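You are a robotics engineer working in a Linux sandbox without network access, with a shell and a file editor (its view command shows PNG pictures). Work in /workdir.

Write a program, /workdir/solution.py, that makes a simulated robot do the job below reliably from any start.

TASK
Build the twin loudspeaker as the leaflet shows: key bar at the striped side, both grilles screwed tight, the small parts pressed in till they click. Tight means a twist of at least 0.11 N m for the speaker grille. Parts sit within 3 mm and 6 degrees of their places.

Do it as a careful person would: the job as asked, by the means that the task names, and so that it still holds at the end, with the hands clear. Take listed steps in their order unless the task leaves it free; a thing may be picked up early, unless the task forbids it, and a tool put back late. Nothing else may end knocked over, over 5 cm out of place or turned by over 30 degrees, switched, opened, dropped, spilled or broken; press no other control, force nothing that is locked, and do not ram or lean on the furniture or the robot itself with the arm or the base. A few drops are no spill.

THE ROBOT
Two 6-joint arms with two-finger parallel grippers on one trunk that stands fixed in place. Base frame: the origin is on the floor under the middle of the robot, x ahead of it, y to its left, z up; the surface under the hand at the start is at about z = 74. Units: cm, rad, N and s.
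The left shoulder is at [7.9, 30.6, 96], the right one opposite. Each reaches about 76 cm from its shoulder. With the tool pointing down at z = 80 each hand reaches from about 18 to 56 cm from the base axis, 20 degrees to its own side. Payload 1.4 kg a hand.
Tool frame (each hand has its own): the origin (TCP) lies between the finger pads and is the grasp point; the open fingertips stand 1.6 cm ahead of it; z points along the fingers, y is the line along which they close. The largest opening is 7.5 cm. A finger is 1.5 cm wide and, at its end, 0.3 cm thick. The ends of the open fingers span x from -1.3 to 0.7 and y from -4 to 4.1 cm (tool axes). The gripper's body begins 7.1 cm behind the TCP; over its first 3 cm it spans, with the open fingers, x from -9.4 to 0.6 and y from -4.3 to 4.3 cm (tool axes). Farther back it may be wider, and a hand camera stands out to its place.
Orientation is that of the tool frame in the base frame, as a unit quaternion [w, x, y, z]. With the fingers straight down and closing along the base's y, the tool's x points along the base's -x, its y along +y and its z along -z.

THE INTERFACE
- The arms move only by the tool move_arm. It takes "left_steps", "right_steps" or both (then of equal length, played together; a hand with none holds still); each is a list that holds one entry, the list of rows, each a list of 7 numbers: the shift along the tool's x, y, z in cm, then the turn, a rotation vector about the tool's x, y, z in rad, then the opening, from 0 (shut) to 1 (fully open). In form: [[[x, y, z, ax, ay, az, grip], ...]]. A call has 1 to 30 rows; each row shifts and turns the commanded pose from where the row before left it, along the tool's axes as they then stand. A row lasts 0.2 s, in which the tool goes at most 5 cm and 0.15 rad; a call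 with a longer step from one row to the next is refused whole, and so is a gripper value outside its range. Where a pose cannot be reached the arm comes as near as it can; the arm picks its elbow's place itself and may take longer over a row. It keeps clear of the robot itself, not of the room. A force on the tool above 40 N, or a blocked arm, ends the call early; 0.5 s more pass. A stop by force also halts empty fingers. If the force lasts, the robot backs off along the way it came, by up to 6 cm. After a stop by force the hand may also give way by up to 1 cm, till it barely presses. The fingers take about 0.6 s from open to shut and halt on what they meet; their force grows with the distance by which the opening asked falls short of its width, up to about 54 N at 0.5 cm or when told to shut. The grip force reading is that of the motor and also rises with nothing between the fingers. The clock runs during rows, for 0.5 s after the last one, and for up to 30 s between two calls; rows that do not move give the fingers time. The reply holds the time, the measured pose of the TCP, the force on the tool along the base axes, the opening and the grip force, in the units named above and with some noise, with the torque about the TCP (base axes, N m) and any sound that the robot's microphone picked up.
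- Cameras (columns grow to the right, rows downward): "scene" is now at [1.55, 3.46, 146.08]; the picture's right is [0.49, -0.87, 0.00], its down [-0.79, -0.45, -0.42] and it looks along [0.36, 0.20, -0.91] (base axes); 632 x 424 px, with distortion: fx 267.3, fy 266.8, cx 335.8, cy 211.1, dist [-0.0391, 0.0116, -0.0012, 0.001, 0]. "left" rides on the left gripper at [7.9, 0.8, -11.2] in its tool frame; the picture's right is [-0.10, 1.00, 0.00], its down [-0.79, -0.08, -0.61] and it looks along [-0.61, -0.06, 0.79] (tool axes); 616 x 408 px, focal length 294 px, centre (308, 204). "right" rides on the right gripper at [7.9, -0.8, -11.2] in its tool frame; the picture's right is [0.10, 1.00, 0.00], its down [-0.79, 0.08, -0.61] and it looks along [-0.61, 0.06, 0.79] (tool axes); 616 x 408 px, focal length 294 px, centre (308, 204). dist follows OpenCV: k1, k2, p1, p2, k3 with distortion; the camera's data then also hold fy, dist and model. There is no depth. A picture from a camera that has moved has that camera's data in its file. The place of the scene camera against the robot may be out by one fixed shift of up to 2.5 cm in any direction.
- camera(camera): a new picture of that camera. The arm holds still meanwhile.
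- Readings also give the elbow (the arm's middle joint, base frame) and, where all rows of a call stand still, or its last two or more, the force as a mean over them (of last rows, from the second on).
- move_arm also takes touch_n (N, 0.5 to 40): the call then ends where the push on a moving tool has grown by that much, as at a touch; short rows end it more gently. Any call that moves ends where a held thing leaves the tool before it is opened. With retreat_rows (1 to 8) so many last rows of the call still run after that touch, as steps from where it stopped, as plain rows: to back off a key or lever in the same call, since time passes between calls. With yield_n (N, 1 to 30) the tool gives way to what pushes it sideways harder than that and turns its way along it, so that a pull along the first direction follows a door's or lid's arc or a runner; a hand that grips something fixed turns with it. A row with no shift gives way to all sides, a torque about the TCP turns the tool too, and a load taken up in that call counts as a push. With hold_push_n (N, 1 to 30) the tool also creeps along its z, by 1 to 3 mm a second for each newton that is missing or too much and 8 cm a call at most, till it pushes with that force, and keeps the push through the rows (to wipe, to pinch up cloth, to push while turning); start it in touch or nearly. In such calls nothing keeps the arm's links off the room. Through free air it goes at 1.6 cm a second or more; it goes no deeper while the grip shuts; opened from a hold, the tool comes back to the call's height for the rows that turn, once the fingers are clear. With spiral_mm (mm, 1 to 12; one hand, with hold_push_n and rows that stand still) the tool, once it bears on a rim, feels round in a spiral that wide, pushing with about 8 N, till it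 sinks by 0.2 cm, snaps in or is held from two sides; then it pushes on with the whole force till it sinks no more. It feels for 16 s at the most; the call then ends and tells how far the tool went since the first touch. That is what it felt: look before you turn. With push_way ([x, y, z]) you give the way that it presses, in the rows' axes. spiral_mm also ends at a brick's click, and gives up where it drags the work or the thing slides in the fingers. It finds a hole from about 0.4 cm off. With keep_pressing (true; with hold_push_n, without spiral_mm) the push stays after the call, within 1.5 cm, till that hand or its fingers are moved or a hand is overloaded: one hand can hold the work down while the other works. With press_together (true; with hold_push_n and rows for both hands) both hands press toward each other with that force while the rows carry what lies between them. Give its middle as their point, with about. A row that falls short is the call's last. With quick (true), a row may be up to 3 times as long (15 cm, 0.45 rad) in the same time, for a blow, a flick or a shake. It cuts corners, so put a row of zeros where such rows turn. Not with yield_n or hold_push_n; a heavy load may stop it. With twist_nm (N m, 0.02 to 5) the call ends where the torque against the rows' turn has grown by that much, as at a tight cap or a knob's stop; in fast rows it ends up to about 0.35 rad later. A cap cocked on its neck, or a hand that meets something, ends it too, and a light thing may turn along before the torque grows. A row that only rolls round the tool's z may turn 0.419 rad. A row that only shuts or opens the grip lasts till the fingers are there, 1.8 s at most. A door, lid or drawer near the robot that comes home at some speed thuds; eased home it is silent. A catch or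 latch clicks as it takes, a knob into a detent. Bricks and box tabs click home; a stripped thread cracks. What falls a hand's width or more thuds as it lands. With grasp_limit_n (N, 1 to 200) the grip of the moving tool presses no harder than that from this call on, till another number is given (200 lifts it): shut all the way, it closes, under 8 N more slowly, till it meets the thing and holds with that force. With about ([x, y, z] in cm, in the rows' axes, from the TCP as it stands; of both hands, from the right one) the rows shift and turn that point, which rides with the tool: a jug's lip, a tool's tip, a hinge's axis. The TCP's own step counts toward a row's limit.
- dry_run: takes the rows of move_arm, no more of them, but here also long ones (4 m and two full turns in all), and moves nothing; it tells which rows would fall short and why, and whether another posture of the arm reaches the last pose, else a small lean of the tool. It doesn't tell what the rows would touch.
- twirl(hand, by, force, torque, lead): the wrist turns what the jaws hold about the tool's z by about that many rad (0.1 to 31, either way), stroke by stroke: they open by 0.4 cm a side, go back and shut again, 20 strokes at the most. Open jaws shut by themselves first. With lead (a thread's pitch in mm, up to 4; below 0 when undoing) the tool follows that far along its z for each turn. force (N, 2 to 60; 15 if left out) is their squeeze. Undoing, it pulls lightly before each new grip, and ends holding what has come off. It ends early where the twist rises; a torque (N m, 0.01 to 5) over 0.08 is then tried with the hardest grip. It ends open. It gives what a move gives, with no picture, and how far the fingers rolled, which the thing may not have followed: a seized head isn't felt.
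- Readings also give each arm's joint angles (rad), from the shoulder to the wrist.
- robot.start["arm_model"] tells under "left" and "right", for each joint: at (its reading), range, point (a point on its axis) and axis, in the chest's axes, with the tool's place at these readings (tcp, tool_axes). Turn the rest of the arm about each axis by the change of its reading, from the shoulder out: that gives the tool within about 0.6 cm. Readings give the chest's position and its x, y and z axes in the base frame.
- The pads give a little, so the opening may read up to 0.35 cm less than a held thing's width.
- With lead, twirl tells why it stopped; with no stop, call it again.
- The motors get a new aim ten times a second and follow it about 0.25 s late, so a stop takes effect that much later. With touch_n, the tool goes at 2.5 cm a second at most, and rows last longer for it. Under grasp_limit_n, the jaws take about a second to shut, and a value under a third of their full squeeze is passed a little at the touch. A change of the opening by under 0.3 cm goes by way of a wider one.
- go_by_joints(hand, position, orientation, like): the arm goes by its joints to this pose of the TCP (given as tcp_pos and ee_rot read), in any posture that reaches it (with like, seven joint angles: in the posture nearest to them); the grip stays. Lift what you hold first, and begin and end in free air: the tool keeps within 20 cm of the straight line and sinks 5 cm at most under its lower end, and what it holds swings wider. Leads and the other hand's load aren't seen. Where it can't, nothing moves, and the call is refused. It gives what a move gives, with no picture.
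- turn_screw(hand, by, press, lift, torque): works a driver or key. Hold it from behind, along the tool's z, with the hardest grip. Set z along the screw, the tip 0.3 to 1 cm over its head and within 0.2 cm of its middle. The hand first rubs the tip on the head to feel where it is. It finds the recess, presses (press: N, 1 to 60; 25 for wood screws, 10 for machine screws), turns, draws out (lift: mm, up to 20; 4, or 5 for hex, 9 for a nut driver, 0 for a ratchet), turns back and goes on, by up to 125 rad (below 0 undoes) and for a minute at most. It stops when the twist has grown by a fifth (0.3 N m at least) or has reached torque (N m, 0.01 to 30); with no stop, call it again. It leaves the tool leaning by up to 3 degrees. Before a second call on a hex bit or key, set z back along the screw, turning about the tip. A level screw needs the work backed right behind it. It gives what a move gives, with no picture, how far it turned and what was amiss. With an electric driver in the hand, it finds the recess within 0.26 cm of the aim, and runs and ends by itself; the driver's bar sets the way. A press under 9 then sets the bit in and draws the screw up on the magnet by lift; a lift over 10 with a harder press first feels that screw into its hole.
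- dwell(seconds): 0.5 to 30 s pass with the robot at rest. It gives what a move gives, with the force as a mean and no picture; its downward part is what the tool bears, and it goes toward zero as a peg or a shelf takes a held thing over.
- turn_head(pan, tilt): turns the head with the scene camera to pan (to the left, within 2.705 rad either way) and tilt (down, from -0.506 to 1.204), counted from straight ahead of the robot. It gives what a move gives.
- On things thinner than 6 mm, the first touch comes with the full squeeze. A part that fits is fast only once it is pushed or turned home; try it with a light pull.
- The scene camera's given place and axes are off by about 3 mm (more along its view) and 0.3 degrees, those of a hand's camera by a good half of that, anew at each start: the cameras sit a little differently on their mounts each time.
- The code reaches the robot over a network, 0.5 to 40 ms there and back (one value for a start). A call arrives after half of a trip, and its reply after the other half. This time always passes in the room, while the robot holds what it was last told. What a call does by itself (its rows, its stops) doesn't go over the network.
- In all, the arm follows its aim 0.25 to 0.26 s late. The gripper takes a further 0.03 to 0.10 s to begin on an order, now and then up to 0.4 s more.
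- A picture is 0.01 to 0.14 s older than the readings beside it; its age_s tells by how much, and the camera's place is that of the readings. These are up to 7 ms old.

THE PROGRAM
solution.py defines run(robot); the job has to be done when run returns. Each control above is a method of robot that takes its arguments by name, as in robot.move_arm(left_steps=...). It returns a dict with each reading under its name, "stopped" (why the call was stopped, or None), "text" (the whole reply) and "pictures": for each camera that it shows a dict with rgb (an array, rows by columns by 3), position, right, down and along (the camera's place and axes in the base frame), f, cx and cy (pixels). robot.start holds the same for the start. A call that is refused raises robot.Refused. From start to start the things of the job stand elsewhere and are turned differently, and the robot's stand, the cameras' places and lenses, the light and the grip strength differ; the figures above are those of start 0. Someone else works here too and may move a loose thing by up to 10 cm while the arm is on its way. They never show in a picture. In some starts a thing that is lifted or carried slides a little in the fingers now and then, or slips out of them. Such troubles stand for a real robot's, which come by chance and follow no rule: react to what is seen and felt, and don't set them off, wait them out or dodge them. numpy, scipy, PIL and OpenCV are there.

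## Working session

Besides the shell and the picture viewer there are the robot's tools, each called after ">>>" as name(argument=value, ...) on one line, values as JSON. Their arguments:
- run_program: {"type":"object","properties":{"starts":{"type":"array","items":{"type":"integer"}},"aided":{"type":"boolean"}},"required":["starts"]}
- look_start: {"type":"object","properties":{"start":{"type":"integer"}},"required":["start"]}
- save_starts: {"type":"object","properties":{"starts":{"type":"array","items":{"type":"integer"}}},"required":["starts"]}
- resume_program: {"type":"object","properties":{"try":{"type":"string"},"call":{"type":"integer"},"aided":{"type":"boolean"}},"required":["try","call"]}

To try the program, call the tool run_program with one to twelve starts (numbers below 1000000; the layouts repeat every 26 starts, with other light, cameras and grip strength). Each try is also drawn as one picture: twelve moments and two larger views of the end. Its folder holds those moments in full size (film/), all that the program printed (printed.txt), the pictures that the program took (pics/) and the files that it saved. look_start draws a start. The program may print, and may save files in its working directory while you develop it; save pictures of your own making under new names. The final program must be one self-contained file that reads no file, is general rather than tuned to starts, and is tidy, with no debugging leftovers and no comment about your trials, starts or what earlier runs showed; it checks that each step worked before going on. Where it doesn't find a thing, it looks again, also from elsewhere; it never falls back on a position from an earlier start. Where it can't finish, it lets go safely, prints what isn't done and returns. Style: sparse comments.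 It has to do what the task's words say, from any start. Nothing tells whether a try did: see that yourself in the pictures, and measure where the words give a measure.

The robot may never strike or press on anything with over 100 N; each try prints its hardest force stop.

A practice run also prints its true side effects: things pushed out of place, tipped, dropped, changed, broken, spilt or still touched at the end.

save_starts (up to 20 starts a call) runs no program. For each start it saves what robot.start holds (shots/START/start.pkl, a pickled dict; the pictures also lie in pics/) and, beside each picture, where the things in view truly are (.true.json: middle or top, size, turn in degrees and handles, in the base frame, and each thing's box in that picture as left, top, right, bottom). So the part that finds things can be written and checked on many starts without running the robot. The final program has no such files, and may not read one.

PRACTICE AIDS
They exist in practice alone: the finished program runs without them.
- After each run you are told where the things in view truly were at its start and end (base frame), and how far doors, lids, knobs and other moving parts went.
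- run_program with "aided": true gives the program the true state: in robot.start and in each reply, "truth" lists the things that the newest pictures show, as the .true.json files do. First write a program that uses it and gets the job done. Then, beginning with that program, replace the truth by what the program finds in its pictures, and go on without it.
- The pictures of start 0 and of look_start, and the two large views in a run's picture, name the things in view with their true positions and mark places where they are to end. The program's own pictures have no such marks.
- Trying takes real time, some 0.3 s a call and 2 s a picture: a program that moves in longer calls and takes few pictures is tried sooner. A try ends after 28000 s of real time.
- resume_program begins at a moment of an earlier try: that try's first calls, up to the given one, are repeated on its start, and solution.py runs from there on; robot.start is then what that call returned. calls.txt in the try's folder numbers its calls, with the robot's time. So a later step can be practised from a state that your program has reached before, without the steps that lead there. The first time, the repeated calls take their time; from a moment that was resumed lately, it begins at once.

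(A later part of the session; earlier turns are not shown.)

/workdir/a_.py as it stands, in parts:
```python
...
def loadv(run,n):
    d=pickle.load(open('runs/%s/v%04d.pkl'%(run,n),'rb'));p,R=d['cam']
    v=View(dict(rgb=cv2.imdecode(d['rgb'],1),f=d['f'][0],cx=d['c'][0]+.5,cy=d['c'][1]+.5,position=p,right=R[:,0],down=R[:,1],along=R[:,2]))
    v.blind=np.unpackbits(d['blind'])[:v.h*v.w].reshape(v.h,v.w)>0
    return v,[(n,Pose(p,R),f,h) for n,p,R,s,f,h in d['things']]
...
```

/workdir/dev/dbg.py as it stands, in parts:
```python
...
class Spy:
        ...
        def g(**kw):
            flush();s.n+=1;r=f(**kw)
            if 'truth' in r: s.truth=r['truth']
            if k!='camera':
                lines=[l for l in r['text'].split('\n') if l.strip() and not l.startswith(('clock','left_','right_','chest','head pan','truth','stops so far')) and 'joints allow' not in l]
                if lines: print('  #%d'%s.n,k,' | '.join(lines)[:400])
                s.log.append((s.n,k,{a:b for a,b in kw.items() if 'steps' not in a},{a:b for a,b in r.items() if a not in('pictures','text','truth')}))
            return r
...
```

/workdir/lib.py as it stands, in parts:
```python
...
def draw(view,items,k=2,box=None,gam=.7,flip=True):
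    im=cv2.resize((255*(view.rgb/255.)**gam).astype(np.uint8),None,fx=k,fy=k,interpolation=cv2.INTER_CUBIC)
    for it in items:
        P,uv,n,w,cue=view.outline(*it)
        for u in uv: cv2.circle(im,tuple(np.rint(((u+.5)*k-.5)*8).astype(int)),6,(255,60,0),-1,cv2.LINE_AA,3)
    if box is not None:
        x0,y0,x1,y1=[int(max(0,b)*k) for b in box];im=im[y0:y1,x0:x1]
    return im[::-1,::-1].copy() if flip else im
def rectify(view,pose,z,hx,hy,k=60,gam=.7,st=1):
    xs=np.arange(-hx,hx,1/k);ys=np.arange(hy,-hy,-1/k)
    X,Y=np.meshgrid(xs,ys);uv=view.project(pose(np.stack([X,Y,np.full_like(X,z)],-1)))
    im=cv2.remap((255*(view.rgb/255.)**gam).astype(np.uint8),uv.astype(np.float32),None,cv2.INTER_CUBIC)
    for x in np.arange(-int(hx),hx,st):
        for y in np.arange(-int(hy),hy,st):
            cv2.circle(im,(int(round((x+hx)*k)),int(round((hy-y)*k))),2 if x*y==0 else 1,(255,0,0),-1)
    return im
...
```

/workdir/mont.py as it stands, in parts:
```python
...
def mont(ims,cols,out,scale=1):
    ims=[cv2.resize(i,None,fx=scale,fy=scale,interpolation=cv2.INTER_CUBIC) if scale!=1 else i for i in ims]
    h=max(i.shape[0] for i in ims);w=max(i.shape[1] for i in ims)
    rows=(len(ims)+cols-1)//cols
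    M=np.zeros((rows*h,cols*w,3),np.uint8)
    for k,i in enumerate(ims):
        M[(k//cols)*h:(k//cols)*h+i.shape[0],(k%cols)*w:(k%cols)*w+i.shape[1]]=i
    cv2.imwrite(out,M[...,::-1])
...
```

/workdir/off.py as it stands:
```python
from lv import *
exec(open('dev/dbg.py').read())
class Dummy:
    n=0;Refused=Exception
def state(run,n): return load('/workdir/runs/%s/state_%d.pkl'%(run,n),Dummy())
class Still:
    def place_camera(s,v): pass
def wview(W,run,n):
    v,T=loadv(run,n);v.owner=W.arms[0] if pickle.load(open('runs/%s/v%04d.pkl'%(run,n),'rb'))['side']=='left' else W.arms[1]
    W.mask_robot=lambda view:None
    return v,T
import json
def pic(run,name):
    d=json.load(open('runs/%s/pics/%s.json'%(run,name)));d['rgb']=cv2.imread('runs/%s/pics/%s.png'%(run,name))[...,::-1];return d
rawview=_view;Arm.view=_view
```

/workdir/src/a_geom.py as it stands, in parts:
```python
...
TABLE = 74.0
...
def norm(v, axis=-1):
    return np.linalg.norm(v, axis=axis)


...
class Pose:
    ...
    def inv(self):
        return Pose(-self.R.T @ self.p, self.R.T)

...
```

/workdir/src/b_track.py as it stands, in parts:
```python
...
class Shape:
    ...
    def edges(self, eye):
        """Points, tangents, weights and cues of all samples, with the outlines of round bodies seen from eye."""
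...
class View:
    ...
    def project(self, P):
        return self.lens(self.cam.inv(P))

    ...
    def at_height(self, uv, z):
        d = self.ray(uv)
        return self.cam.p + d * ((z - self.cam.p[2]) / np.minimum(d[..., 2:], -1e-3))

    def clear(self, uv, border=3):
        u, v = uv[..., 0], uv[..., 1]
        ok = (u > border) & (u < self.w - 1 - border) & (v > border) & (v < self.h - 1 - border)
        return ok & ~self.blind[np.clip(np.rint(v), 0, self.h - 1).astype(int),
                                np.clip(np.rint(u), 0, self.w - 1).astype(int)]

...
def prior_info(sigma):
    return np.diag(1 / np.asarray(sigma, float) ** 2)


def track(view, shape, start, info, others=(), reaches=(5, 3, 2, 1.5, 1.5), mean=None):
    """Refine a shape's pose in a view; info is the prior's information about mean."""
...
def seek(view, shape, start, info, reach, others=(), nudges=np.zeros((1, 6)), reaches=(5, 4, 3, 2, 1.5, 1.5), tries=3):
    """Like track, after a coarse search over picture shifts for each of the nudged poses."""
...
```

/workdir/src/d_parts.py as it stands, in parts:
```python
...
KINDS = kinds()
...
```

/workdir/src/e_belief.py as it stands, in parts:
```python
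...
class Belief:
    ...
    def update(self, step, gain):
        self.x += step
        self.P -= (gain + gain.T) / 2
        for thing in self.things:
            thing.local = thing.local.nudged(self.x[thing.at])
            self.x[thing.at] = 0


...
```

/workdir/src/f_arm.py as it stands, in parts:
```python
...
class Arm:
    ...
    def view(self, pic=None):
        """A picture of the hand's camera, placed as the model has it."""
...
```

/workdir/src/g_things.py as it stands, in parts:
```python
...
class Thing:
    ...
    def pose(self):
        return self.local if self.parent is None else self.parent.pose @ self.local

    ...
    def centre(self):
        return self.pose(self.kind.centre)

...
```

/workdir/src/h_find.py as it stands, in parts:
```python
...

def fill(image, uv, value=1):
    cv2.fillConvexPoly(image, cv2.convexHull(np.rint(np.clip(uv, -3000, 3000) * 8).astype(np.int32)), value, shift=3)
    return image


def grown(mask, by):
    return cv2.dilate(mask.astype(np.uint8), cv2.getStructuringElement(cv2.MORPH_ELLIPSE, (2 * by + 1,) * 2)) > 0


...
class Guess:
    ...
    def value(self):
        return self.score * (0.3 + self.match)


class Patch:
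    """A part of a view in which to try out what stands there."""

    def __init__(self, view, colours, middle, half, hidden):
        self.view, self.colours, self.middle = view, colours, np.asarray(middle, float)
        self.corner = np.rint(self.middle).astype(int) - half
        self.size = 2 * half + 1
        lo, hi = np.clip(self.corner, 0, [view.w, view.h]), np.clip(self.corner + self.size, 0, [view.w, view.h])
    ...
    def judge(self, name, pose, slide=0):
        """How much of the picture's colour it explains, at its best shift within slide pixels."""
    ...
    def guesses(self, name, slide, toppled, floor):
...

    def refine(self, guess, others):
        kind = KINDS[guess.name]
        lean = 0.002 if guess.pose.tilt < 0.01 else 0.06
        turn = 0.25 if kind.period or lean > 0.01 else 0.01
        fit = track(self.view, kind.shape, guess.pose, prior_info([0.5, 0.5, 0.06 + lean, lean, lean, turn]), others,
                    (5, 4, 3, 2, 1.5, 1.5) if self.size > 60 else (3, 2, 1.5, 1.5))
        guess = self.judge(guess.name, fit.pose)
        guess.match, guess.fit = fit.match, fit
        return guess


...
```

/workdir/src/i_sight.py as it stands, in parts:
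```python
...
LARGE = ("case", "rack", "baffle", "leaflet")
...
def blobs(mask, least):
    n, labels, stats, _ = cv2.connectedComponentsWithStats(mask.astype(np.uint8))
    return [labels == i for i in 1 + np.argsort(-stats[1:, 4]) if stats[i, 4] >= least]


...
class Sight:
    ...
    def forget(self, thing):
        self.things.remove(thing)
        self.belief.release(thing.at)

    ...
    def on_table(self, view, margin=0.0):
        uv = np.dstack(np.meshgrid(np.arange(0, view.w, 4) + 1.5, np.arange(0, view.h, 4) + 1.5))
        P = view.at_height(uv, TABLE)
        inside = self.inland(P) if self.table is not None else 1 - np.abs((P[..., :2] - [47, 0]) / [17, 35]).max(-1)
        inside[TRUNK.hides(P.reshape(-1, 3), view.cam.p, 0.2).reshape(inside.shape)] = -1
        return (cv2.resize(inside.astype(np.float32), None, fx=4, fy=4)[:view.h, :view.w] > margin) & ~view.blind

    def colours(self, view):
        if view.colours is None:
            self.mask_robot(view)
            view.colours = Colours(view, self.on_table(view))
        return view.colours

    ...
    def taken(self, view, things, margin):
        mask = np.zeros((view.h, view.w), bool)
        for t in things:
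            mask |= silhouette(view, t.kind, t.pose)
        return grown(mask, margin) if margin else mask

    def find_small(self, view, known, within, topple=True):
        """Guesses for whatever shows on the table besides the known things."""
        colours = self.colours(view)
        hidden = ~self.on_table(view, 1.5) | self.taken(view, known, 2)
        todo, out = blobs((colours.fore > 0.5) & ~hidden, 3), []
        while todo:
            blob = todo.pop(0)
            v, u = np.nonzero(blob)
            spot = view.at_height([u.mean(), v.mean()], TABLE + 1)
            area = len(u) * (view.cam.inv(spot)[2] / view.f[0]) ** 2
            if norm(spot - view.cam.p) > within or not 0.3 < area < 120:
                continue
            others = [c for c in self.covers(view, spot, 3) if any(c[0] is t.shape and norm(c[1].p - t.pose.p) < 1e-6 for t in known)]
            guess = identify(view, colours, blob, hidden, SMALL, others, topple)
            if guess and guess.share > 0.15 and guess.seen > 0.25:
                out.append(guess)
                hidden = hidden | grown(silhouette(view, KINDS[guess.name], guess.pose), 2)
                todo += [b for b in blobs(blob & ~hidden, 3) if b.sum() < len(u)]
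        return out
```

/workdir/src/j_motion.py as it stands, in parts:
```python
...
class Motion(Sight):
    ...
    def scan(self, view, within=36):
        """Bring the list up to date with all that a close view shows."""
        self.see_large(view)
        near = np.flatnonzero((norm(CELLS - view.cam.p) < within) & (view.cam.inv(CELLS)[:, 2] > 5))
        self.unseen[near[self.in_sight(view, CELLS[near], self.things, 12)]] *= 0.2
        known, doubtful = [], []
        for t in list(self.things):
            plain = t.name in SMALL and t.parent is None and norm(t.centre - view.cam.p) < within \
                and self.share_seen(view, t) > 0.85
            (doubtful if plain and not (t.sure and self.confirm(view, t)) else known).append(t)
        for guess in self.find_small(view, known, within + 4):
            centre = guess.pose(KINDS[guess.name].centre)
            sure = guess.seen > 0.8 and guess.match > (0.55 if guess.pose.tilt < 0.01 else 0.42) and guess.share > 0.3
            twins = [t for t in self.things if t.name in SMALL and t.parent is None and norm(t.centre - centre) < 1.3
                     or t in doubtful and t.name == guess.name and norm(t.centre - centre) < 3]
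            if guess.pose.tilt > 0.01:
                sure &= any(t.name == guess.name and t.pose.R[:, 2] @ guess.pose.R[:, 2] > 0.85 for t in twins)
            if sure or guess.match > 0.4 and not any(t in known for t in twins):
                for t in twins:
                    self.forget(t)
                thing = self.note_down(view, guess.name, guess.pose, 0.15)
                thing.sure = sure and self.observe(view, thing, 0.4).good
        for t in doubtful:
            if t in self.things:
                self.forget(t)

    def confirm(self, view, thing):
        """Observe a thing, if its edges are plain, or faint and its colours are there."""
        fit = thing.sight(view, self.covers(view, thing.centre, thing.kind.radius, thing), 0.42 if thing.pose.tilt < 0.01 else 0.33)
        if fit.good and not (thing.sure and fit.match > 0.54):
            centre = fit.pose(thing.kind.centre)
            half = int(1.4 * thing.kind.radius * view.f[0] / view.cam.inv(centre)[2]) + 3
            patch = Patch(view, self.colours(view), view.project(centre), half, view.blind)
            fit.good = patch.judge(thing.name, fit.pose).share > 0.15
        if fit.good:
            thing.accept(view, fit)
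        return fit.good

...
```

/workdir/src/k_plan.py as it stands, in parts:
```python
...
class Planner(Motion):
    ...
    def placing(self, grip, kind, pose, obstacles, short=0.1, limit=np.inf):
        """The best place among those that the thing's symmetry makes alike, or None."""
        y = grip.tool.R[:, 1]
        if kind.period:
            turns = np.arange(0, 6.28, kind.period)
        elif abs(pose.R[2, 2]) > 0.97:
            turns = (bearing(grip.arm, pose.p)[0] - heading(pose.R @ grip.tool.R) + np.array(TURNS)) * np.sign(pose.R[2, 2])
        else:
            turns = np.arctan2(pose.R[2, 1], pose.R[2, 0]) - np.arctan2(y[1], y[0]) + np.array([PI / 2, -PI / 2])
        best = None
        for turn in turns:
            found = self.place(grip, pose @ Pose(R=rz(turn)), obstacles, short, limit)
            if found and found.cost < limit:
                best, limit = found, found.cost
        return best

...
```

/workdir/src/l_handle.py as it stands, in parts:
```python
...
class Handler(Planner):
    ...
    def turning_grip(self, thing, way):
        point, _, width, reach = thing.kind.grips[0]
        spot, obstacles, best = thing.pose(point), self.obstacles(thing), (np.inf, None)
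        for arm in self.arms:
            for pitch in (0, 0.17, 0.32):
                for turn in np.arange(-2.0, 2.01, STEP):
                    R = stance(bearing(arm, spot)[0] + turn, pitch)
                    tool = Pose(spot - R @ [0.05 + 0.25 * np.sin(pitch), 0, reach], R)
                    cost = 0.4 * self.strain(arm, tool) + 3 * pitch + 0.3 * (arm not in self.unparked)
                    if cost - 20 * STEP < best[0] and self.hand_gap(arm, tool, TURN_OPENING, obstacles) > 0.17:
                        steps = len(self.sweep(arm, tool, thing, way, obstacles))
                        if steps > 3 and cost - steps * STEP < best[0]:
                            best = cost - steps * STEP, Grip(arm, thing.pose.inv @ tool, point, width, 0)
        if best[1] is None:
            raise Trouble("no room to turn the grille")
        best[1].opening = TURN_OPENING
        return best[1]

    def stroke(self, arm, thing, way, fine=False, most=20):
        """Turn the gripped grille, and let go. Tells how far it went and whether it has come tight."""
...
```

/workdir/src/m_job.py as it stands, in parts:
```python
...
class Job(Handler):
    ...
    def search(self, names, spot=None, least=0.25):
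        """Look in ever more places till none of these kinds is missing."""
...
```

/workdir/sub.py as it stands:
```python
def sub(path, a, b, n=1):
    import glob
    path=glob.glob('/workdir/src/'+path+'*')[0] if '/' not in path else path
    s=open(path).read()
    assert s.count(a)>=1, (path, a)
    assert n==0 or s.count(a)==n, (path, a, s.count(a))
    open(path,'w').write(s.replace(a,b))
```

```bash
cd /workdir && cat src/m_job.py; cat an.sh lg.sh; ls runs
```

```text
# ---------------------------------------------------------------- the job

FLOOR = 0.57


class Job(Handler):
    plan = ()

    def seats(self):
        """The leaflet's steps, one after the other."""
        case = self.named("case")[0]
        board, baffle = Seat("amplifier", case, (4.8, -1.4, 0.92), 0.76, 0.06), Seat("baffle", case, (0, 0, DECK), 0.6, 0.11)
        out = [Seat("pad", case, (x, 3.8, FLOOR), 0.9, 0.2) for x in (-5, 5)]
        out += [Seat("battery", case, (-4.8, -1.4, FLOOR), 0.8, 0.18), board,
                Seat("radio", board, (*SOCKET, 0.3), 0.53, 0.04, (1.38, 0)), baffle]
        out += [Seat("rivet", baffle, (*p, 0.55 - 1.355), 1.305, 0.06, (1.98, 0)) for p in POSTS]
        out += [Seat("driver", baffle, (*c, 0.5 - 2.31), 0.42, 0.11) for c in COLLARS]
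        out += [Seat("grille", baffle, (*c, 0.92), 0.15, 0.1, thread=0.3) for c in COLLARS]
        out += [Seat("tube", baffle, (0, -0.5, 0.5 - 2.8), 2.8, 0.05, (3.4, 1.85)),
                Seat("tweeter", baffle, (0, 3.3, 0.5 - 1.11), 1.11, 0.05, (1.73, 1.85))]
        return out + [Seat(name, baffle, (KEYS[name], -3.8, 1.4 - 0.82), 0.82, 0.06, (2.15 if name == "knob" else 1.55, 0))
                      for name in ("knob", "yellow", "white", "red")]

    def missing(self, names=KINDS):
        return [name for name in names if name != "leaflet" and len(self.named(name)) < KINDS[name].count]

    def sweep_table(self, names, least):
        """Look where the least has been seen so far, till nothing is missing or that is no longer worth it."""
        reach = np.min([norm(CELLS[:, :2] - shoulder(side)[:2]) for side in SIDES], 0)
        free, eyes = (self.inland(CELLS) > 1) & (reach < 79), []
        for t in self.things:
            if t.name in LARGE:
                Q = t.pose.inv(CELLS)[:, :2]
                free &= ((Q < t.kind.hull.min(0)[:2] - 1) | (Q > t.kind.hull.max(0)[:2] + 1)).any(1)
        cells = CELLS[free]
        apart = norm(cells[:, None] - cells)
        while self.missing(names) and len(eyes) < 24:
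            worth = self.unseen[free] * (2 + np.exp(-(apart / 9) ** 2) @ self.unseen[free]) ** 0.5
            if worth.max() < least:
                return
            point = cells[np.argmax(worth - (0.01 * norm(cells - eyes[-1]) if eyes else 0))]
            say("search", self.missing(names), point, "%.2f" % worth.max())
            view = self.look_at(point, 26, eyes)
            self.unseen[norm(CELLS - point) < 5] *= 0.4
            if view:
                eyes.append(view.cam.p)
                self.scan(view, 42)
                self.inspect()

    def doubt_surplus(self):
        for t in self.things:
            t.sure &= t.parent is not None or t.name in LARGE or len(self.named(t.name)) <= t.kind.count
        self.inspect(17)

    def search(self, names, spot=None, least=0.25):
        """Look in ever more places till none of these kinds is missing."""
        if spot is not None:
            self.unseen = np.maximum(self.unseen, 0.15 + np.exp(-(norm(CELLS - spot) / 11) ** 2))
            self.sweep_table(names, 1.2)
        for pan in (0, 0.55, -0.55):
            if self.missing(names):
                self.survey(pan)
                self.inspect()
        self.doubt_surplus()
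        self.sweep_table(names, least)

    def refind(self, thing):
        """Find a large thing again after it has moved."""
        for pan in (0, 0.4, -0.4):
            for arm in self.arms:
                self.park(arm)
            self.robot.turn_head(pan=pan, tilt=1.0)
            thing.attach(None)
            thing.put(flat(*thing.pose.p[:2], thing.pose.yaw), 5.0, 0.3)
            if self.observe(self.head.view(), thing, 0.35).good:
                thing.stir(0.3, 0.02)
                view = self.look_at(thing.centre, 30, thing=thing)
                if view and self.observe(view, thing).good:
                    break
        thing.astray = False

    def put_away(self, arm):
        """Set down what the hand holds on a free spot."""
        thing, obstacles = arm.held, self.obstacles()
        arm.hold.tool = thing.local.inv
        for R in thing.kind.rests:
            for _, spot, yaw in self.spots(thing, [arm])[:30]:
                for turn in np.arange(6) * PI / 3 if yaw is None else (yaw,):
                    place = self.placing(arm.hold, thing.kind, thing.kind.resting(*spot, rz(turn) @ R), obstacles)
                    if place:
                        return self.set_down(arm, place)
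        raise Trouble("no place to put the %s down" % thing.name)

    def recover(self, lost):
        """Get the hands free, and find out where a thing has got to."""
        for arm in self.arms:
            if arm in self.unparked:
                self.rise(arm, 3)
            if arm.held:
                self.put_away(arm)
        if lost in self.things and lost.parent is not None:
            try:
                return self.locate(lost)
            except Lost as error:
                if error.args[0] is not lost:
                    raise
        if lost is not None and lost.name in LARGE:
            self.refind(lost)
        elif lost in self.things:
            self.forget(lost)
            self.search([lost.name], lost.centre)

    def attempt(self, step, *details):
        lost, failed = [], False
        for _ in range(8):
            try:
                while failed:
                    self.recover(lost[-1] if lost else None)
                    lost = lost[:-1]
                    failed = bool(lost)
                for thing in [t for t in self.things if t.astray and t.parent is None]:
                    self.refind(thing)
                return step(*details)
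            except Lost as error:
                print("Looking for the %s again." % error.args[0].name)
                say(traceback.format_exc(-2), self.robot.n)
                lost, failed = lost + [error.args[0]] * (error.args[0] not in lost), True
            except Trouble as error:
                if "nowhere" in str(error): raise
                print("Trying again: %s." % error)
                say(traceback.format_exc(-2), self.robot.n)
                failed = True
        raise Trouble("a step keeps failing")

    def shift(self, thing, grip, place):
        if grip is None:
            raise Trouble("no way to move the %s" % thing.name)
        say("shift", thing, grip.arm.side, "pitch %.0f" % np.degrees(pitch_of(thing.pose.R @ grip.tool.R)), place.pose.p, "tilt %.0f" % np.degrees(place.pose.tilt))
        self.pick(thing, grip)
        self.set_down(grip.arm, place)

    def bring_case(self):
        case = self.named("case")[0]
        here, inside = case.local, [seat for seat in self.plan if seat.on is case and self.named(seat.name)]
        for cost, pose, blocking in self.bench_spots(case)[:60]:
            case.local = pose
            handy = all(self.accessible(seat, self.obstacles(*self.named(seat.name), *blocking)) for seat in inside)
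            case.local = here
            if not handy:
                continue
            if pose is here:
                return
            if self.choose(case, pose, obstacles=self.obstacles(case, *blocking))[1]:
                say("case to", pose.p, np.degrees(pose.yaw), blocking, "cost %.1f" % cost)
                for thing in blocking:
                    self.shift(thing, *self.staging(thing, None, pose)[1:])
                return self.shift(case, *self.choose(case, pose)[1:])
        raise Trouble("no place for the case")

    def make_room(self, thing):
        """Have another look at a part that can't be gripped and at its neighbours, and move the nearest one away."""
        def neighbours():
            return sorted((t for t in self.things if t.name in SMALL and t.parent is None and norm(t.centre - spot) < 10),
                          key=lambda t: norm(t.centre - spot) - t.kind.radius)

        spot, count = thing.centre, len(neighbours())
        for t in neighbours():
            t.sure = False
        self.inspect(19)
        if len(neighbours()) == count:
            for t in neighbours():
                grip, place = self.staging(t)[1:]
                if grip:
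                    return self.shift(t, grip, place)

    def fetch(self, seat):
        """Pick up a part for a seat, by way of other spots if it is far off or lies badly. Tells the hand and the place."""
        for moves in range(4):
            for again in range(2):
                if all(t.fitted for t in self.named(seat.name)):
                    self.unseen = np.maximum(self.unseen, 0.4 * again)
                    self.search([seat.name])
            loose = [t for t in self.named(seat.name) if not t.fitted]
            loose = [t for t in loose if t.parent is not None] or loose
            if not loose:
                raise Trouble("the %s is nowhere to be seen" % seat.name)
            cost, grip, place, thing = min([(*self.choose(t, seat.pose, seat.short, lean=seat.lean), t) for t in loose], key=lambda p: p[0])
            if cost > 3.5 + moves:
                detour = min([(*self.staging(t, seat), t) for t in loose], key=lambda p: p[0])
                if detour[0] + 1.5 < cost:
                    self.shift(detour[3], *detour[1:3])
                    continue
                if grip is None:
                    self.make_room(thing)
                    continue
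            say("fit", thing, grip.arm.side, "pitch %.0f" % np.degrees(pitch_of(thing.pose.R @ grip.tool.R)), "cost %.1f short %.1f" % (cost, place.short))
            local = seat.host.pose.inv @ place.pose
            self.pick(thing, grip)
            place.pose = seat.host.pose @ local
            return grip.arm, place
        raise Trouble("no way to fit the " + seat.name)

    def fit(self, seat):
        begun = [t for t in self.named(seat.name) if t.parent is seat.host and not t.fitted
                 and (t.turned > 0 if seat.thread else t.clicked or self.in_line(t, 0.6 * seat.depth * bool(seat.press)))]
        if begun:
            arm, thing = None, begun[0]
        else:
            arm, place = self.fetch(seat)
            thing = arm.held
            self.insert(arm, place, seat)
        self.make_fast(arm, thing, seat)
        thing.local = thing.home.shifted(-seat.thread * UP)
        self.belief.reset(thing.at, [0.6 * seat.play, 0.6 * seat.play, 0.03, 0.003, 0.003, 0.6 * seat.play / thing.kind.radius])
        thing.fitted, seat.thing = True, thing

    def get_bearings(self):
        """Find the large things and calibrate the arms on them. Tells whether they stood still meanwhile."""
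        for pan in (0, 0.4, -0.4):
            if self.missing(LARGE):
                self.survey(pan)
        if not self.named("case") or not self.named("baffle"):
            return False
        large = [t for t in self.things if t.name in ("case", "baffle", "rack")]
        x, y = np.mean([t.centre[:2] for t in large], 0)
        self.robot.turn_head(pan=float(np.arctan2(y, x)), tilt=1.0)
        before = self.head.view()
        where, good = self.taken(before, large, 2), all(self.calibrate(arm, 6) for arm in self.arms[::-1])
        for thing in large:
            eyes = []
            while good and thing.kind.period > PI and not thing.sure:
                view = len(eyes) < 5 and self.look_at(thing.centre, 25, eyes, thing)
                good = bool(view)
                if view:
                    eyes.append(view.cam.p)
                    self.see_large(view)
        for arm in self.arms:
            self.park(arm)
        change = cv2.blur(self.head.view().soft - before.soft, (3, 3))[where]
        say("bearings", good, (np.abs(change - np.median(change, 0)).max(1) > 20).sum(), self.robot.n)
        return good and (np.abs(change - np.median(change, 0)).max(1) > 20).sum() < 40

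    def get_ready(self):
        for arm in self.arms:
            arm.find_fingers(arm.view(self.robot.start["pictures"][arm.side]))
        blank = self.belief.x.copy(), self.belief.P.copy()
        for _ in range(4):
            self.belief.restart(*blank)
            if self.get_bearings():
                break
        else:
            raise Trouble("the case and the baffle can't be made out")
        self.inspect()
        self.search(SMALL, least=1.9)
        self.plan = self.seats()

    def build(self):
        self.get_ready()
        self.attempt(self.bring_case)
        for seat in self.plan:
            self.attempt(self.fit, seat)

    def finish(self):
        for arm in self.arms:
            try:
                if arm.held:
                    self.rise(arm, 3)
                    self.put_away(arm)
                self.park(arm)
            except (Trouble, Lost, self.robot.Refused) as error:
                print("The %s hand isn't clear: %s." % (arm.side, error))


def run(robot):
    job = Job(robot)
    try:
        job.build()
    except (Trouble, Lost, robot.Refused) as error:
        print("Stopped: %s." % error)
    job.finish()
    undone = [seat.name for seat in job.plan if seat.thing is None] if job.plan else ["all parts"]
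    print("Not fitted: %s." % ", ".join(undone) if undone else "The loudspeaker is built.")
#!/bin/bash
# anomalies of runs
for r in "$@"; do echo "=== $r"; W=${W:-150} ./lg.sh $r | grep -v 'heard: snap' | grep 'Trying\|Looking\|blocked\|SLID\|#\|searches\|failed\|Trouble\|Error\|bearings\|^{\|state end\|locate' | cut -c1-${W:-150}; done
#!/bin/bash
# lg.sh run [from to]: compact log
grep -v '^  File\|^    [a-z~^]\|^Traceback\|^<run_path>\|^     *[~^]' runs/$1/printed.txt | sed 's/match //g; s/ of / /g; s/array//g; s/  */ /g; s/999999999*//g; s/\[ /[/g' | awk '/^search/{n++; if(n>3) next} !/^search/{if(n>3) print "   (+" n-3 " searches)"; n=0} {print}' | cut -c1-${W:-170} | sed -n "${2:-1},${3:-9999}p"
002_start1
004_start16
005_start0
006_start0
007_start19
008_start20
008_start25
009_start0
010_start0
011_start0
012_start1
013_start2
013_start8
014_start0
014_start1
014_start10
014_start11
014_start2
014_start3
014_start4
014_start5
014_start6
014_start7
014_start8
014_start9
015_start2
015_start4
016_start1
016_start2
016_start3
016_start8
017_start2
018_start2
019_start2
020_start2
021_start2
022_start2
023_start2
024_start2
025_start2
026_start2
027_start2
028_start2
029_start2
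030_start0
030_start14
030_start5
030_start7
031_start5
032_start28
032_start32
032_start41
032_start42
033_start42
033_start54
033_start58
033_start67
034_start67
035_start67
```

```bash
cd /workdir && sed -n 14,40p src/k_plan.py; grep -l 'left the\|slipped\|thud' runs/*/printed.txt; grep -h 'left the\|slipped\|thud' runs/03*/printed.txt | cut -c1-200; W=130 ./an.sh 033_start54 033_start58 032_start28 032_start41 | head -80
```

```text
    since its camera can't tell distance."""

    def __init__(self, name, on, at, depth, play, press=None, thread=0.0):
        self.name, self.on, self.local = name, on, Pose(at)
        self.depth, self.play, self.press, self.thread, self.thing = depth, play, press, thread, None
        self.short = 0.45 * depth if press else 0.05 if thread else 0.6
        self.lean = 0.3 if play < 0.15 else 0.6

    @property
    def host(self):
        return self.on.thing if isinstance(self.on, Seat) else self.on

    @property
    def pose(self):
        return self.host.pose @ self.local


class Grip:
    """A way to hold a thing: the tool's pose and the middle of the grip, in the thing's frame.
    The open hand may come at it askew, and leave it to the pads to turn it square."""

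    def __init__(self, arm, tool, point, width, cost, askew=Pose()):
        self.arm, self.tool, self.point, self.width, self.cost = arm, tool, np.array(point, float), width, cost
        self.strain, self.opening, self.askew = cost, None, askew

    @property
    def onset(self):
=== 033_start54
bearings True 0 38
{}
 hosts [0.75 141, 0.77 290] [1, 1] SLID 0.21 76 held 0.74 56 4 [1.04 0.01 2.73] [-0.03 -0.85 32.33] 383
 blocked [-0.27 -0.6 9.17] [0.02 -0.96 2.07] 424
Trying again: the white has shifted in the fingers.
== state end after call 1038 real 1658 s, cpu 164
=== 033_start58
bearings True 0 37
{}
 blocked [0.33 -0.09 1.57] [0.42 0.14 -0.22] 288
 hosts [0.82 181, 0.78 237] [0, 0] SLID 0.48 51 held 0.69 47 1 [0.57 0.02 2.54] [0.28 -0.56 80.23] 407
 blocked [1.13 2.55 13.13] [1.11 0.02 -0.3 ] 462
 blocked [2.2 0.01 13.06] [-0.02 0.37 0.07] 543
Looking for the driver again.
 grip miss [3.99 -0.27 2.16]Looking for the yellow again.
== state end after call 1319 real 2036 s, cpu 186
=== 032_start28
bearings True 0 48
{'pad': 6, 'battery': 2, 'knob': 2, 'white': 3}
Looking for the driver again.
Looking for the driver again.
Looking for the case again.
Looking for the case again.
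 blocked [-0.32 -0.64 7.86] [-0.23 -0.34 0. ] 639
 blocked [0.73 0.52 4.03] [0.33 0.29 0.19] 688
 blocked [0.6 0.51 3.91] [0.28 0.39 0.27] 695
 blocked [0.92 -0.36 3.89] [-0. 0.46 0.05] 703
 hosts [0.00 0] [0]Looking for the case again.
 hosts [0.00 0] [0]Looking for the case again.
 hosts [0.00 0] [0]Looking for the case again.
 hosts [0.00 0] [0]Looking for the case again.
 hosts [0.00 0] [0]Looking for the case again.
 hosts [0.00 0] [0]Looking for the case again.
 hosts [0.00 0] [0]Looking for the case again.
 hosts [0.00 0] [0]Looking for the case again.
== state failed after call 954 real 2981 s, cpu 1381
=== 032_start41
bearings True 0 43
{}
Looking for the pad again.
 SLID 0.52 63 held 0.77 52 4 [1.9 -0.02 2.17] [9.35 10.32 90. ] 219
 #229 move_arm stopped in row 7 (left hand): the force on the tool passed its limit at 52 N (the readings are from after the stop)
 hosts [0.74 254, 0.44 192] [3, 1] SLID 0.45 113 held 0.69 120 1 [0.22 0.01 2.43] [5.58 -5.92 84.25] 355
 blocked [0.15 0.3 3.39] [-0.09 -0.07 -0.07] 372
Looking for the rivet again.
Looking for the rivet again.
   (+10 searches)
Looking for the rivet again.
   (+1 searches)
Looking for the rivet again.
Looking for the rivet again.
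Looking for the rivet again.
Looking for the rivet again.
Looking for the rivet again.
== state failed after call 657 real 1178 s, cpu 302
```

```bash
cd /workdir && cat sub.py lv.py && python - <<'EOF'
from sub import sub
sub('h_', '''    def refine(self, guess, others):
        kind = KINDS[guess.name]
        lean = 0.002 if guess.pose.tilt < 0.01 else 0.06
        turn = 0.25 if kind.period or lean > 0.01 else 0.01
        fit = track(self.view, kind.shape, guess.pose, prior_info([0.5, 0.5, 0.06 + lean, lean, lean, turn]), others,
                    (5, 4, 3, 2, 1.5, 1.5) if self.size > 60 else (3, 2, 1.5, 1.5))
''','''    def refine(self, guess, others, reach=0):
        kind = KINDS[guess.name]
        lean = 0.002 if guess.pose.tilt < 0.01 else 0.06
        turn = 0.25 if kind.period or lean > 0.01 else 0.01
        info = prior_info([0.5, 0.5, 0.06 + lean, lean, lean, turn])
        if reach:
            fit = seek(self.view, kind.shape, guess.pose, info, reach, others, tries=2)
        else:
            fit = track(self.view, kind.shape, guess.pose, info, others, (5, 4, 3, 2, 1.5, 1.5) if self.size > 60 else (3, 2, 1.5, 1.5))
''')
sub('h_','''    best = None
    for toppled in (False, True)[:1 + topple]:
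        found = sorted((g for name in names for g in patches[name].guesses(name, slide, toppled, floor)), key=lambda g: -g.score)
''','''    best, rests = None, {}
    for toppled in (False, True)[:1 + topple]:
        found = sorted((g for name in names for g in patches[name].guesses(name, slide, toppled, floor)), key=lambda g: -g.score)
        rests.update({(g.name, round(g.pose.tilt, 1)): g for g in found[::-1] if g.name in PALE})
''')
sub('h_','''            break
    return best
''','''            break
    if topple and area < 4 and not (best and best.share > 0.3 and best.match > 0.6):
        for guess in rests.values():
            guess = patches[guess.name].refine(guess, others, int(0.8 * scale))
            if guess.match > 0.6 and guess.support > max(14, 1.15 * best.support if best and best.share > 0.15 else 0):
                best = guess
    return best
''')
sub('h_','''        return self.score * (0.3 + self.match)
''','''        return self.score * (0.3 + self.match)

    @property
    def support(self):
        return self.match * self.fit.count

    def plain(self, share):
        """Whether its colours show, or, as a pale part may melt into the table, its edges."""
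        return self.share > share or self.name in PALE and self.match > 0.6 and self.share > -0.25
''')
sub('h_','''

def fill(image''','''PALE = ("rivet", "white", "knob")


def fill(image''')
sub('i_','''        todo, out = blobs((colours.fore > 0.5) & ~hidden, 3), []
        while todo:
            blob = todo.pop(0)
            v, u = np.nonzero(blob)
            spot = view.at_height([u.mean(), v.mean()], TABLE + 1)
            area = len(u) * (view.cam.inv(spot)[2] / view.f[0]) ** 2
            if norm(spot - view.cam.p) > within or not 0.3 < area < 120:
                continue
''','''        odd = (colours.fore > 0.5) & ~hidden
        todo, out = blobs(odd, 3), []
        while todo:
            blob = todo.pop(0)
            v, u = np.nonzero(blob)
            spot = view.at_height([u.mean(), v.mean()], TABLE + 1)
            scale = view.f[0] / view.cam.inv(spot)[2]
            if norm(spot - view.cam.p) > within:
                continue
            if topple and len(u) < scale ** 2:
                blob = odd & ~hidden & grown(blob, int(1.3 * scale))
                todo = [b for b in todo if not (b & blob).any()]
            if not (0.12 if topple else 0.3) < blob.sum() / scale ** 2 < 120:
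                continue
''')
sub('i_','''guess and guess.share > 0.15 and''','''guess and guess.plain(0.15) and''')
sub('i_','''if b.sum() < len(u)]''','''if b.sum() < blob.sum()]''')
sub('j_','''else 0.42) and guess.share > 0.3''','''else 0.42) and guess.plain(0.3)''')
sub('j_','''            fit.good = patch.judge(thing.name, fit.pose).share > 0.15
''','''            guess = patch.judge(thing.name, fit.pose)
            guess.match = fit.match
            fit.good = guess.plain(0.15)
''')
EOF
cat > q2.py <<'EOF'
from off import *
run='033_start42';W=state(run,477)
r=[t for t in W.things if t.name=='rivet' and abs(t.centre[1]-11.7)<1][0];W.forget(r)
for n in [483,486,510,512,666,690,692,697]:
    v,T=wview(W,run,n)
    for t in W.things:
        if t.name=='knob': t.local=[p for k,p,f,h in T if k=='knob'][0]
    t0=time.time();G=W.find_small(v,W.things,46)
    print(n,'%.1fs'%(time.time()-t0),[(g.name,g.pose.p[:2].round(1),round(np.degrees(g.pose.tilt)),'m%.2f sh%.2f sup%.0f'%(g.match,g.share,g.support)) for g in G])
EOF
python q2.py
```

```text
def sub(path, a, b, n=1):
    import glob
    path=glob.glob('/workdir/src/'+path+'*')[0] if '/' not in path else path
    s=open(path).read()
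    assert s.count(a)>=1, (path, a)
    assert n==0 or s.count(a)==n, (path, a, s.count(a))
    open(path,'w').write(s.replace(a,b))
from lib import *
def loadv(run,n):
    d=pickle.load(open('runs/%s/v%04d.pkl'%(run,n),'rb'));p,R=d['cam']
    v=View(dict(rgb=cv2.imdecode(d['rgb'],1),f=d['f'][0],cx=d['c'][0]+.5,cy=d['c'][1]+.5,position=p,right=R[:,0],down=R[:,1],along=R[:,2]))
    v.blind=np.unpackbits(d['blind'])[:v.h*v.w].reshape(v.h,v.w)>0
    return v,[(n,Pose(p,R),f,h) for n,p,R,s,f,h in d['things']]
if __name__=='__main__':
  ims=[]
  for run,n in (('033_start67',1019),('033_start67',1025),('033_start67',1035),('033_start67',1044),('033_start54',468),('033_start54',492),('033_start58',607),('033_start58',655),('032_start32',574),('032_start32',602),('032_start32',606),('032_start32',610)):
    v,T=loadv(run,n);b=[p for k,p,f,h in T if k=='baffle'][0]
    c=min(COLLARS,key=lambda c:norm(v.project(b([*c,1]))-[308,150]))
    im=rectify(v,b@Pose([*c,0]),1.19,3.2,3.2,50,.55,st=9)
    for r in (2.2,): cv2.circle(im,(160,160),int(r*50),(255,0,255),1)
    cv2.putText(im,str(n),(5,20),0,.7,(255,255,0),2);ims.append(im)
  mont(ims,4,'v/a.png')
483 6.0s [('pad', array([ 78.7, -12.2]), 0, 'm0.39 sh0.52 sup4'), ('rivet', array([63.6, -1.5]), 0, 'm0.75 sh0.18 sup50'), ('rivet', array([70.2,  2.5]), 179, 'm0.76 sh0.06 sup40')]
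486 2.6s [('rivet', array([63.8, -1.6]), 0, 'm0.81 sh0.29 sup24'), ('white', array([71. ,  2.1]), 179, 'm0.65 sh0.01 sup19')]
510 3.3s [('rivet', array([71.2,  0.9]), 81, 'm0.60 sh0.22 sup26'), ('rivet', array([63.7, -1.6]), 0, 'm0.83 sh0.52 sup21')]
512 4.7s [('pad', array([ 79.5, -12.4]), 89, 'm0.86 sh0.74 sup17'), ('rivet', array([63.7, -1.6]), 0, 'm0.86 sh0.35 sup28'), ('rivet', array([70.3,  2.4]), 179, 'm0.69 sh0.14 sup30'), ('white', array([ 74.5, -11. ]), 65, 'm0.57 sh0.76 sup5')]
666 1.4s [('rivet', array([70.4,  3. ]), 179, 'm0.82 sh0.02 sup24')]
690 1.3s [('rivet', array([70.3,  2.6]), 179, 'm0.69 sh0.17 sup24')]
692 3.1s [('rivet', array([70.4,  2.6]), 178, 'm0.75 sh0.21 sup27')]
697 2.2s [('rivet', array([70.3,  2.8]), 179, 'm0.85 sh-0.03 sup24')]
```

```bash
cd /workdir && cat > q2.py <<'EOF'
from off import *
run='033_start42';W=state(run,477)
r=[t for t in W.things if t.name=='rivet' and abs(t.centre[1]-11.7)<1][0];W.forget(r)
ims=[]
for n in [486,510,512]:
    v,T=wview(W,run,n)
    for t in W.things:
        if t.name=='knob': t.local=[p for k,p,f,h in T if k=='knob'][0]
    G=W.find_small(v,W.things,46)
    hid=~W.on_table(v,1.5)|W.taken(v,W.things,2)
    im=draw(v,[(KINDS[g.name].shape,g.pose) for g in G],k=2,flip=False)
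    cs,_=cv2.findContours(cv2.resize(hid.astype(np.uint8),None,fx=2,fy=2),cv2.RETR_LIST,cv2.CHAIN_APPROX_NONE)
    cv2.drawContours(im,cs,-1,(0,255,0),1)
    ims.append(im[:570][::-1,::-1].copy())
mont(ims,1,'v/a.png')
EOF
python q2.py
```

```text
(no output)
```

View /workdir/v/a.png

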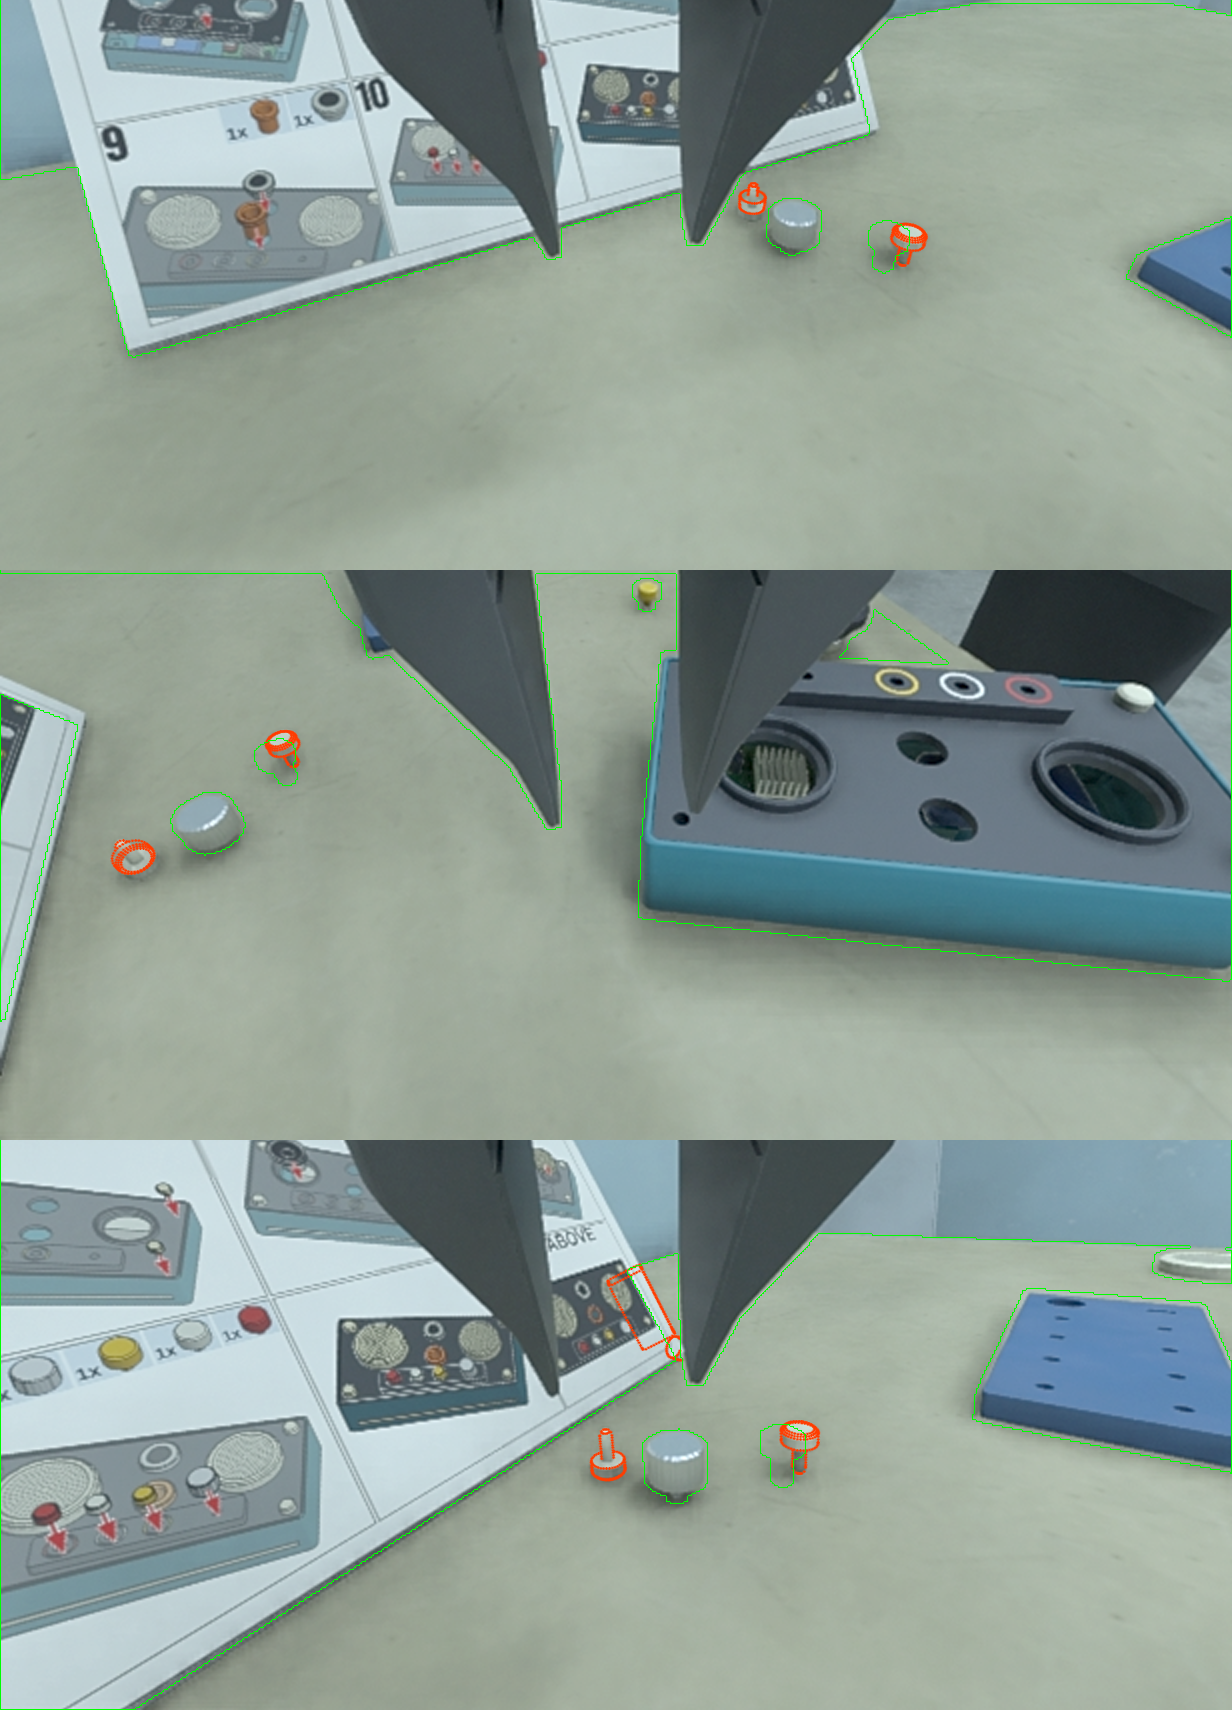

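```bash
cd /workdir && python - <<'EOF'
from sub import sub
sub('d_','for y in (-21, 21) for x, z','for y in (-22.2, 22.2) for x, z')
sub('d_','9 - 7 * u, 20.7,','9 - 7 * u, 21.2,')
EOF
cat > q2.py <<'EOF'
from off import *
import re,os
for run in sys.argv[1:]:
    n0=int(re.search(r'state inspected after call (\d+)',open('runs/%s/printed.txt'%run).read()).group(1))
    W=state(run,n0);ns=[int(f[1:5]) for f in sorted(os.listdir('runs/'+run)) if re.match(r'v\d+.pkl',f)]
    t0=time.time();k=0
    for n in [n for n in ns if 8<n<=n0][::2]:
        v,T=wview(W,run,n)
        class O:
            def place_camera(s,v): pass
        known=[t for t in W.things if t.name in LARGE]
        for t in known:
            p=[p for k_,p,f,h in T if k_==t.name]
            if p: t.local=p[0]
        G=W.find_small(v,known,40);k+=1
        bad=[]
        for g in G:
            c=g.pose(KINDS[g.name].centre);t=min(W.things,key=lambda t:norm(t.centre-c))
            if (t.name!=g.name or norm(t.centre-c)>2 or abs(t.pose.tilt-g.pose.tilt)>.2) and g.match>.4: bad.append((g.name,c[:2].round(1),round(np.degrees(g.pose.tilt)),'m%.2f sh%.2f sup%.0f seen%.1f'%(g.match,g.share,g.support,g.seen),'near',t.name,round(norm(t.centre-c),1)))
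        print(run,n,len(G),bad)
    print('cpu per view %.1f'%((time.time()-t0)/k))
EOF
(python q2.py 033_start54 033_start42 > /tmp/a.txt &  python q2.py 033_start58 033_start67 > /tmp/b.txt; wait); cat /tmp/a.txt /tmp/b.txt | sed 's/array//g; s/np.float64//g' | cut -c1-330
```

```text
033_start54 12 2 []
033_start54 16 2 [('rivet', ([34.2, 10. ]), 58, 'm0.68 sh0.17 sup29 seen0.9', 'near', 'rivet', (0.9))]
033_start54 20 2 []
033_start54 26 4 []
033_start54 30 3 []
033_start54 34 4 []
033_start54 40 3 [('rivet', ([48.3, 28. ]), 91, 'm0.70 sh-0.06 sup15 seen0.6', 'near', 'battery', (2.6))]
033_start54 44 3 []
033_start54 48 4 []
033_start54 52 4 []
033_start54 56 6 []
033_start54 62 4 []
033_start54 66 6 []
033_start54 70 1 []
033_start54 74 1 []
cpu per view 3.4
033_start42 12 1 []
033_start42 16 1 []
033_start42 20 1 []
033_start42 25 3 []
033_start42 29 1 []
033_start42 33 5 []
033_start42 39 0 []
033_start42 43 2 []
033_start42 47 3 []
033_start42 51 3 []
033_start42 56 3 []
033_start42 63 0 []
033_start42 70 1 []
033_start42 77 3 []
033_start42 83 3 [('knob', ([40.7, -1.3]), 90, 'm0.49 sh0.53 sup4 seen0.3', 'near', 'tweeter', (1.2))]
033_start42 88 1 []
033_start42 92 3 [('rivet', ([70.7, 16.5]), 180, 'm0.68 sh0.43 sup17 seen0.8', 'near', 'rivet', (5.5)), ('rivet', ([64.9, -0. ]), 74, 'm0.61 sh0.14 sup25 seen1.0', 'near', 'rivet', (1.4))]
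033_start42 98 3 []
033_start42 102 2 []
033_start42 108 4 []
033_start42 112 3 []
033_start42 116 1 []
033_start42 121 5 []
cpu per view 1.5
033_start58 12 6 []
033_start58 16 2 []
033_start58 20 2 []
033_start58 25 0 []
033_start58 29 3 []
033_start58 33 3 []
033_start58 39 1 []
033_start58 43 4 []
033_start58 47 3 []
033_start58 52 1 []
033_start58 56 5 []
033_start58 60 5 [('tweeter', ([ 37.7, -15.1]), 175, 'm0.54 sh0.60 sup21 seen0.8', 'near', 'knob', (0.5))]
033_start58 66 1 []
cpu per view 2.1
033_start67 14 1 []
033_start67 18 0 []
033_start67 22 1 []
033_start67 28 0 []
033_start67 32 2 []
033_start67 36 1 []
033_start67 42 2 []
033_start67 46 7 []
033_start67 51 3 []
033_start67 55 3 []
033_start67 59 3 [('grille', ([ 62.6, -37.1]), 171, 'm0.65 sh0.69 sup36 seen1.0', 'near', 'grille', (0.8))]
cpu per view 1.4
```

```bash
cd /workdir && ls runs/033_start42 | grep -v '^[ov]0' | head -30; cat truths.py | head -20; python - <<'EOF'
from off import *
W=state('033_start42',123)
for t in W.things: print(t,round(np.degrees(t.pose.tilt)),t.sure)
import json,glob
EOF
ls shots
```

```text
aims.pkl
calls.txt
film
film.png
pics
printed.txt
solution.py
state_123.pkl
state_143.pkl
state_181.pkl
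state_208.pkl
state_231.pkl
state_283.pkl
state_330.pkl
state_362.pkl
state_422.pkl
state_477.pkl
state_636.pkl
state_710.pkl
import json,numpy as np
def truth(s,d=None):
    out=[]
    for cam in ('scene','left','right'):
        for t in json.load(open(f'shots/{s}/pics/000_{cam}.true.json'))['things']:
            if not any(o['name']==t['name'] and o['centre']==t['centre'] for o in out): out.append(t)
    return out
if __name__=='__main__':
  for s in range(26):
    T=truth(s)
    far=sorted([(round(min(np.hypot(t['centre'][0]-6,t['centre'][1]-y) for y in (30,-30))),t['name'].split()[-1]) for t in T])[::-1][:3]
    c=[t for t in T if t['name']=='speaker case']
    print(s,len(T),c and (c[0]['centre'][:2],c[0]['yaw']),[(t['name'],t['tilt'],t['centre'][2]) for t in T if t.get('tilt',0)>2 ],far)
  print(set(t['name'] for s in range(26) for t in truth(s)))
leaflet at 84.9, 11.8 0 False
case at 52.8, 3.3 0 True
rack at 54.3, -20.3 0 False
baffle at 37.9, 30.7 0 True
pad at 52.0, 50.3 0 True
battery at 34.4, 46.1 0 True
amplifier at 63.6, 26.5 0 True
pad at 65.8, 39.0 0 True
knob at 66.9, 2.4 0 True
rivet at 68.1, 11.7 0 True
driver at 31.4, 0.6 0 True
tweeter at 39.8, -0.5 0 True
red at 34.1, -7.1 0 True
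yellow at 39.9, -8.4 0 True
driver at 33.9, -17.3 0 True
tube at 42.2, -36.5 0 True
rivet at 43.5, -28.4 0 True
grille at 48.0, -47.9 0 True
radio at 51.5, -40.5 0 True
rivet at 57.9, -43.2 0 True
grille at 43.9, -21.9 0 True
white at 33.2, -37.2 0 True
rivet at 64.0, -0.8 0 True
0
1
10
11
12
13
14
15
16
17
18
19
2
20
21
22
23
24
25
3
4
5
6
7
8
9
```

```bash
cd /workdir && python - <<'EOF'
from off import *
import os,re
run='033_start42'
ns=[int(f[1:5]) for f in sorted(os.listdir('runs/'+run)) if re.match(r'v\d+.pkl',f)]
ims=[]
for n in ns:
    if n>520: break
    v,T=loadv(run,n);P=np.array([68,9,74.5]);Q=v.cam.inv(P)
    if Q[2]>5 and Q[2]<48 and v.clear(v.project(np.array([P,P+[0,5,0],P-[0,5,0]])),3).sum()>=2:
        im=rectify(v,Pose([68,9,74]),.7,9,12,14,.7,st=3);cv2.putText(im,str(n),(5,20),0,.7,(255,255,0),2);ims.append(im)
print(len(ims));mont(ims[:18],6,'v/a.png')
EOF
```

```text
31
```

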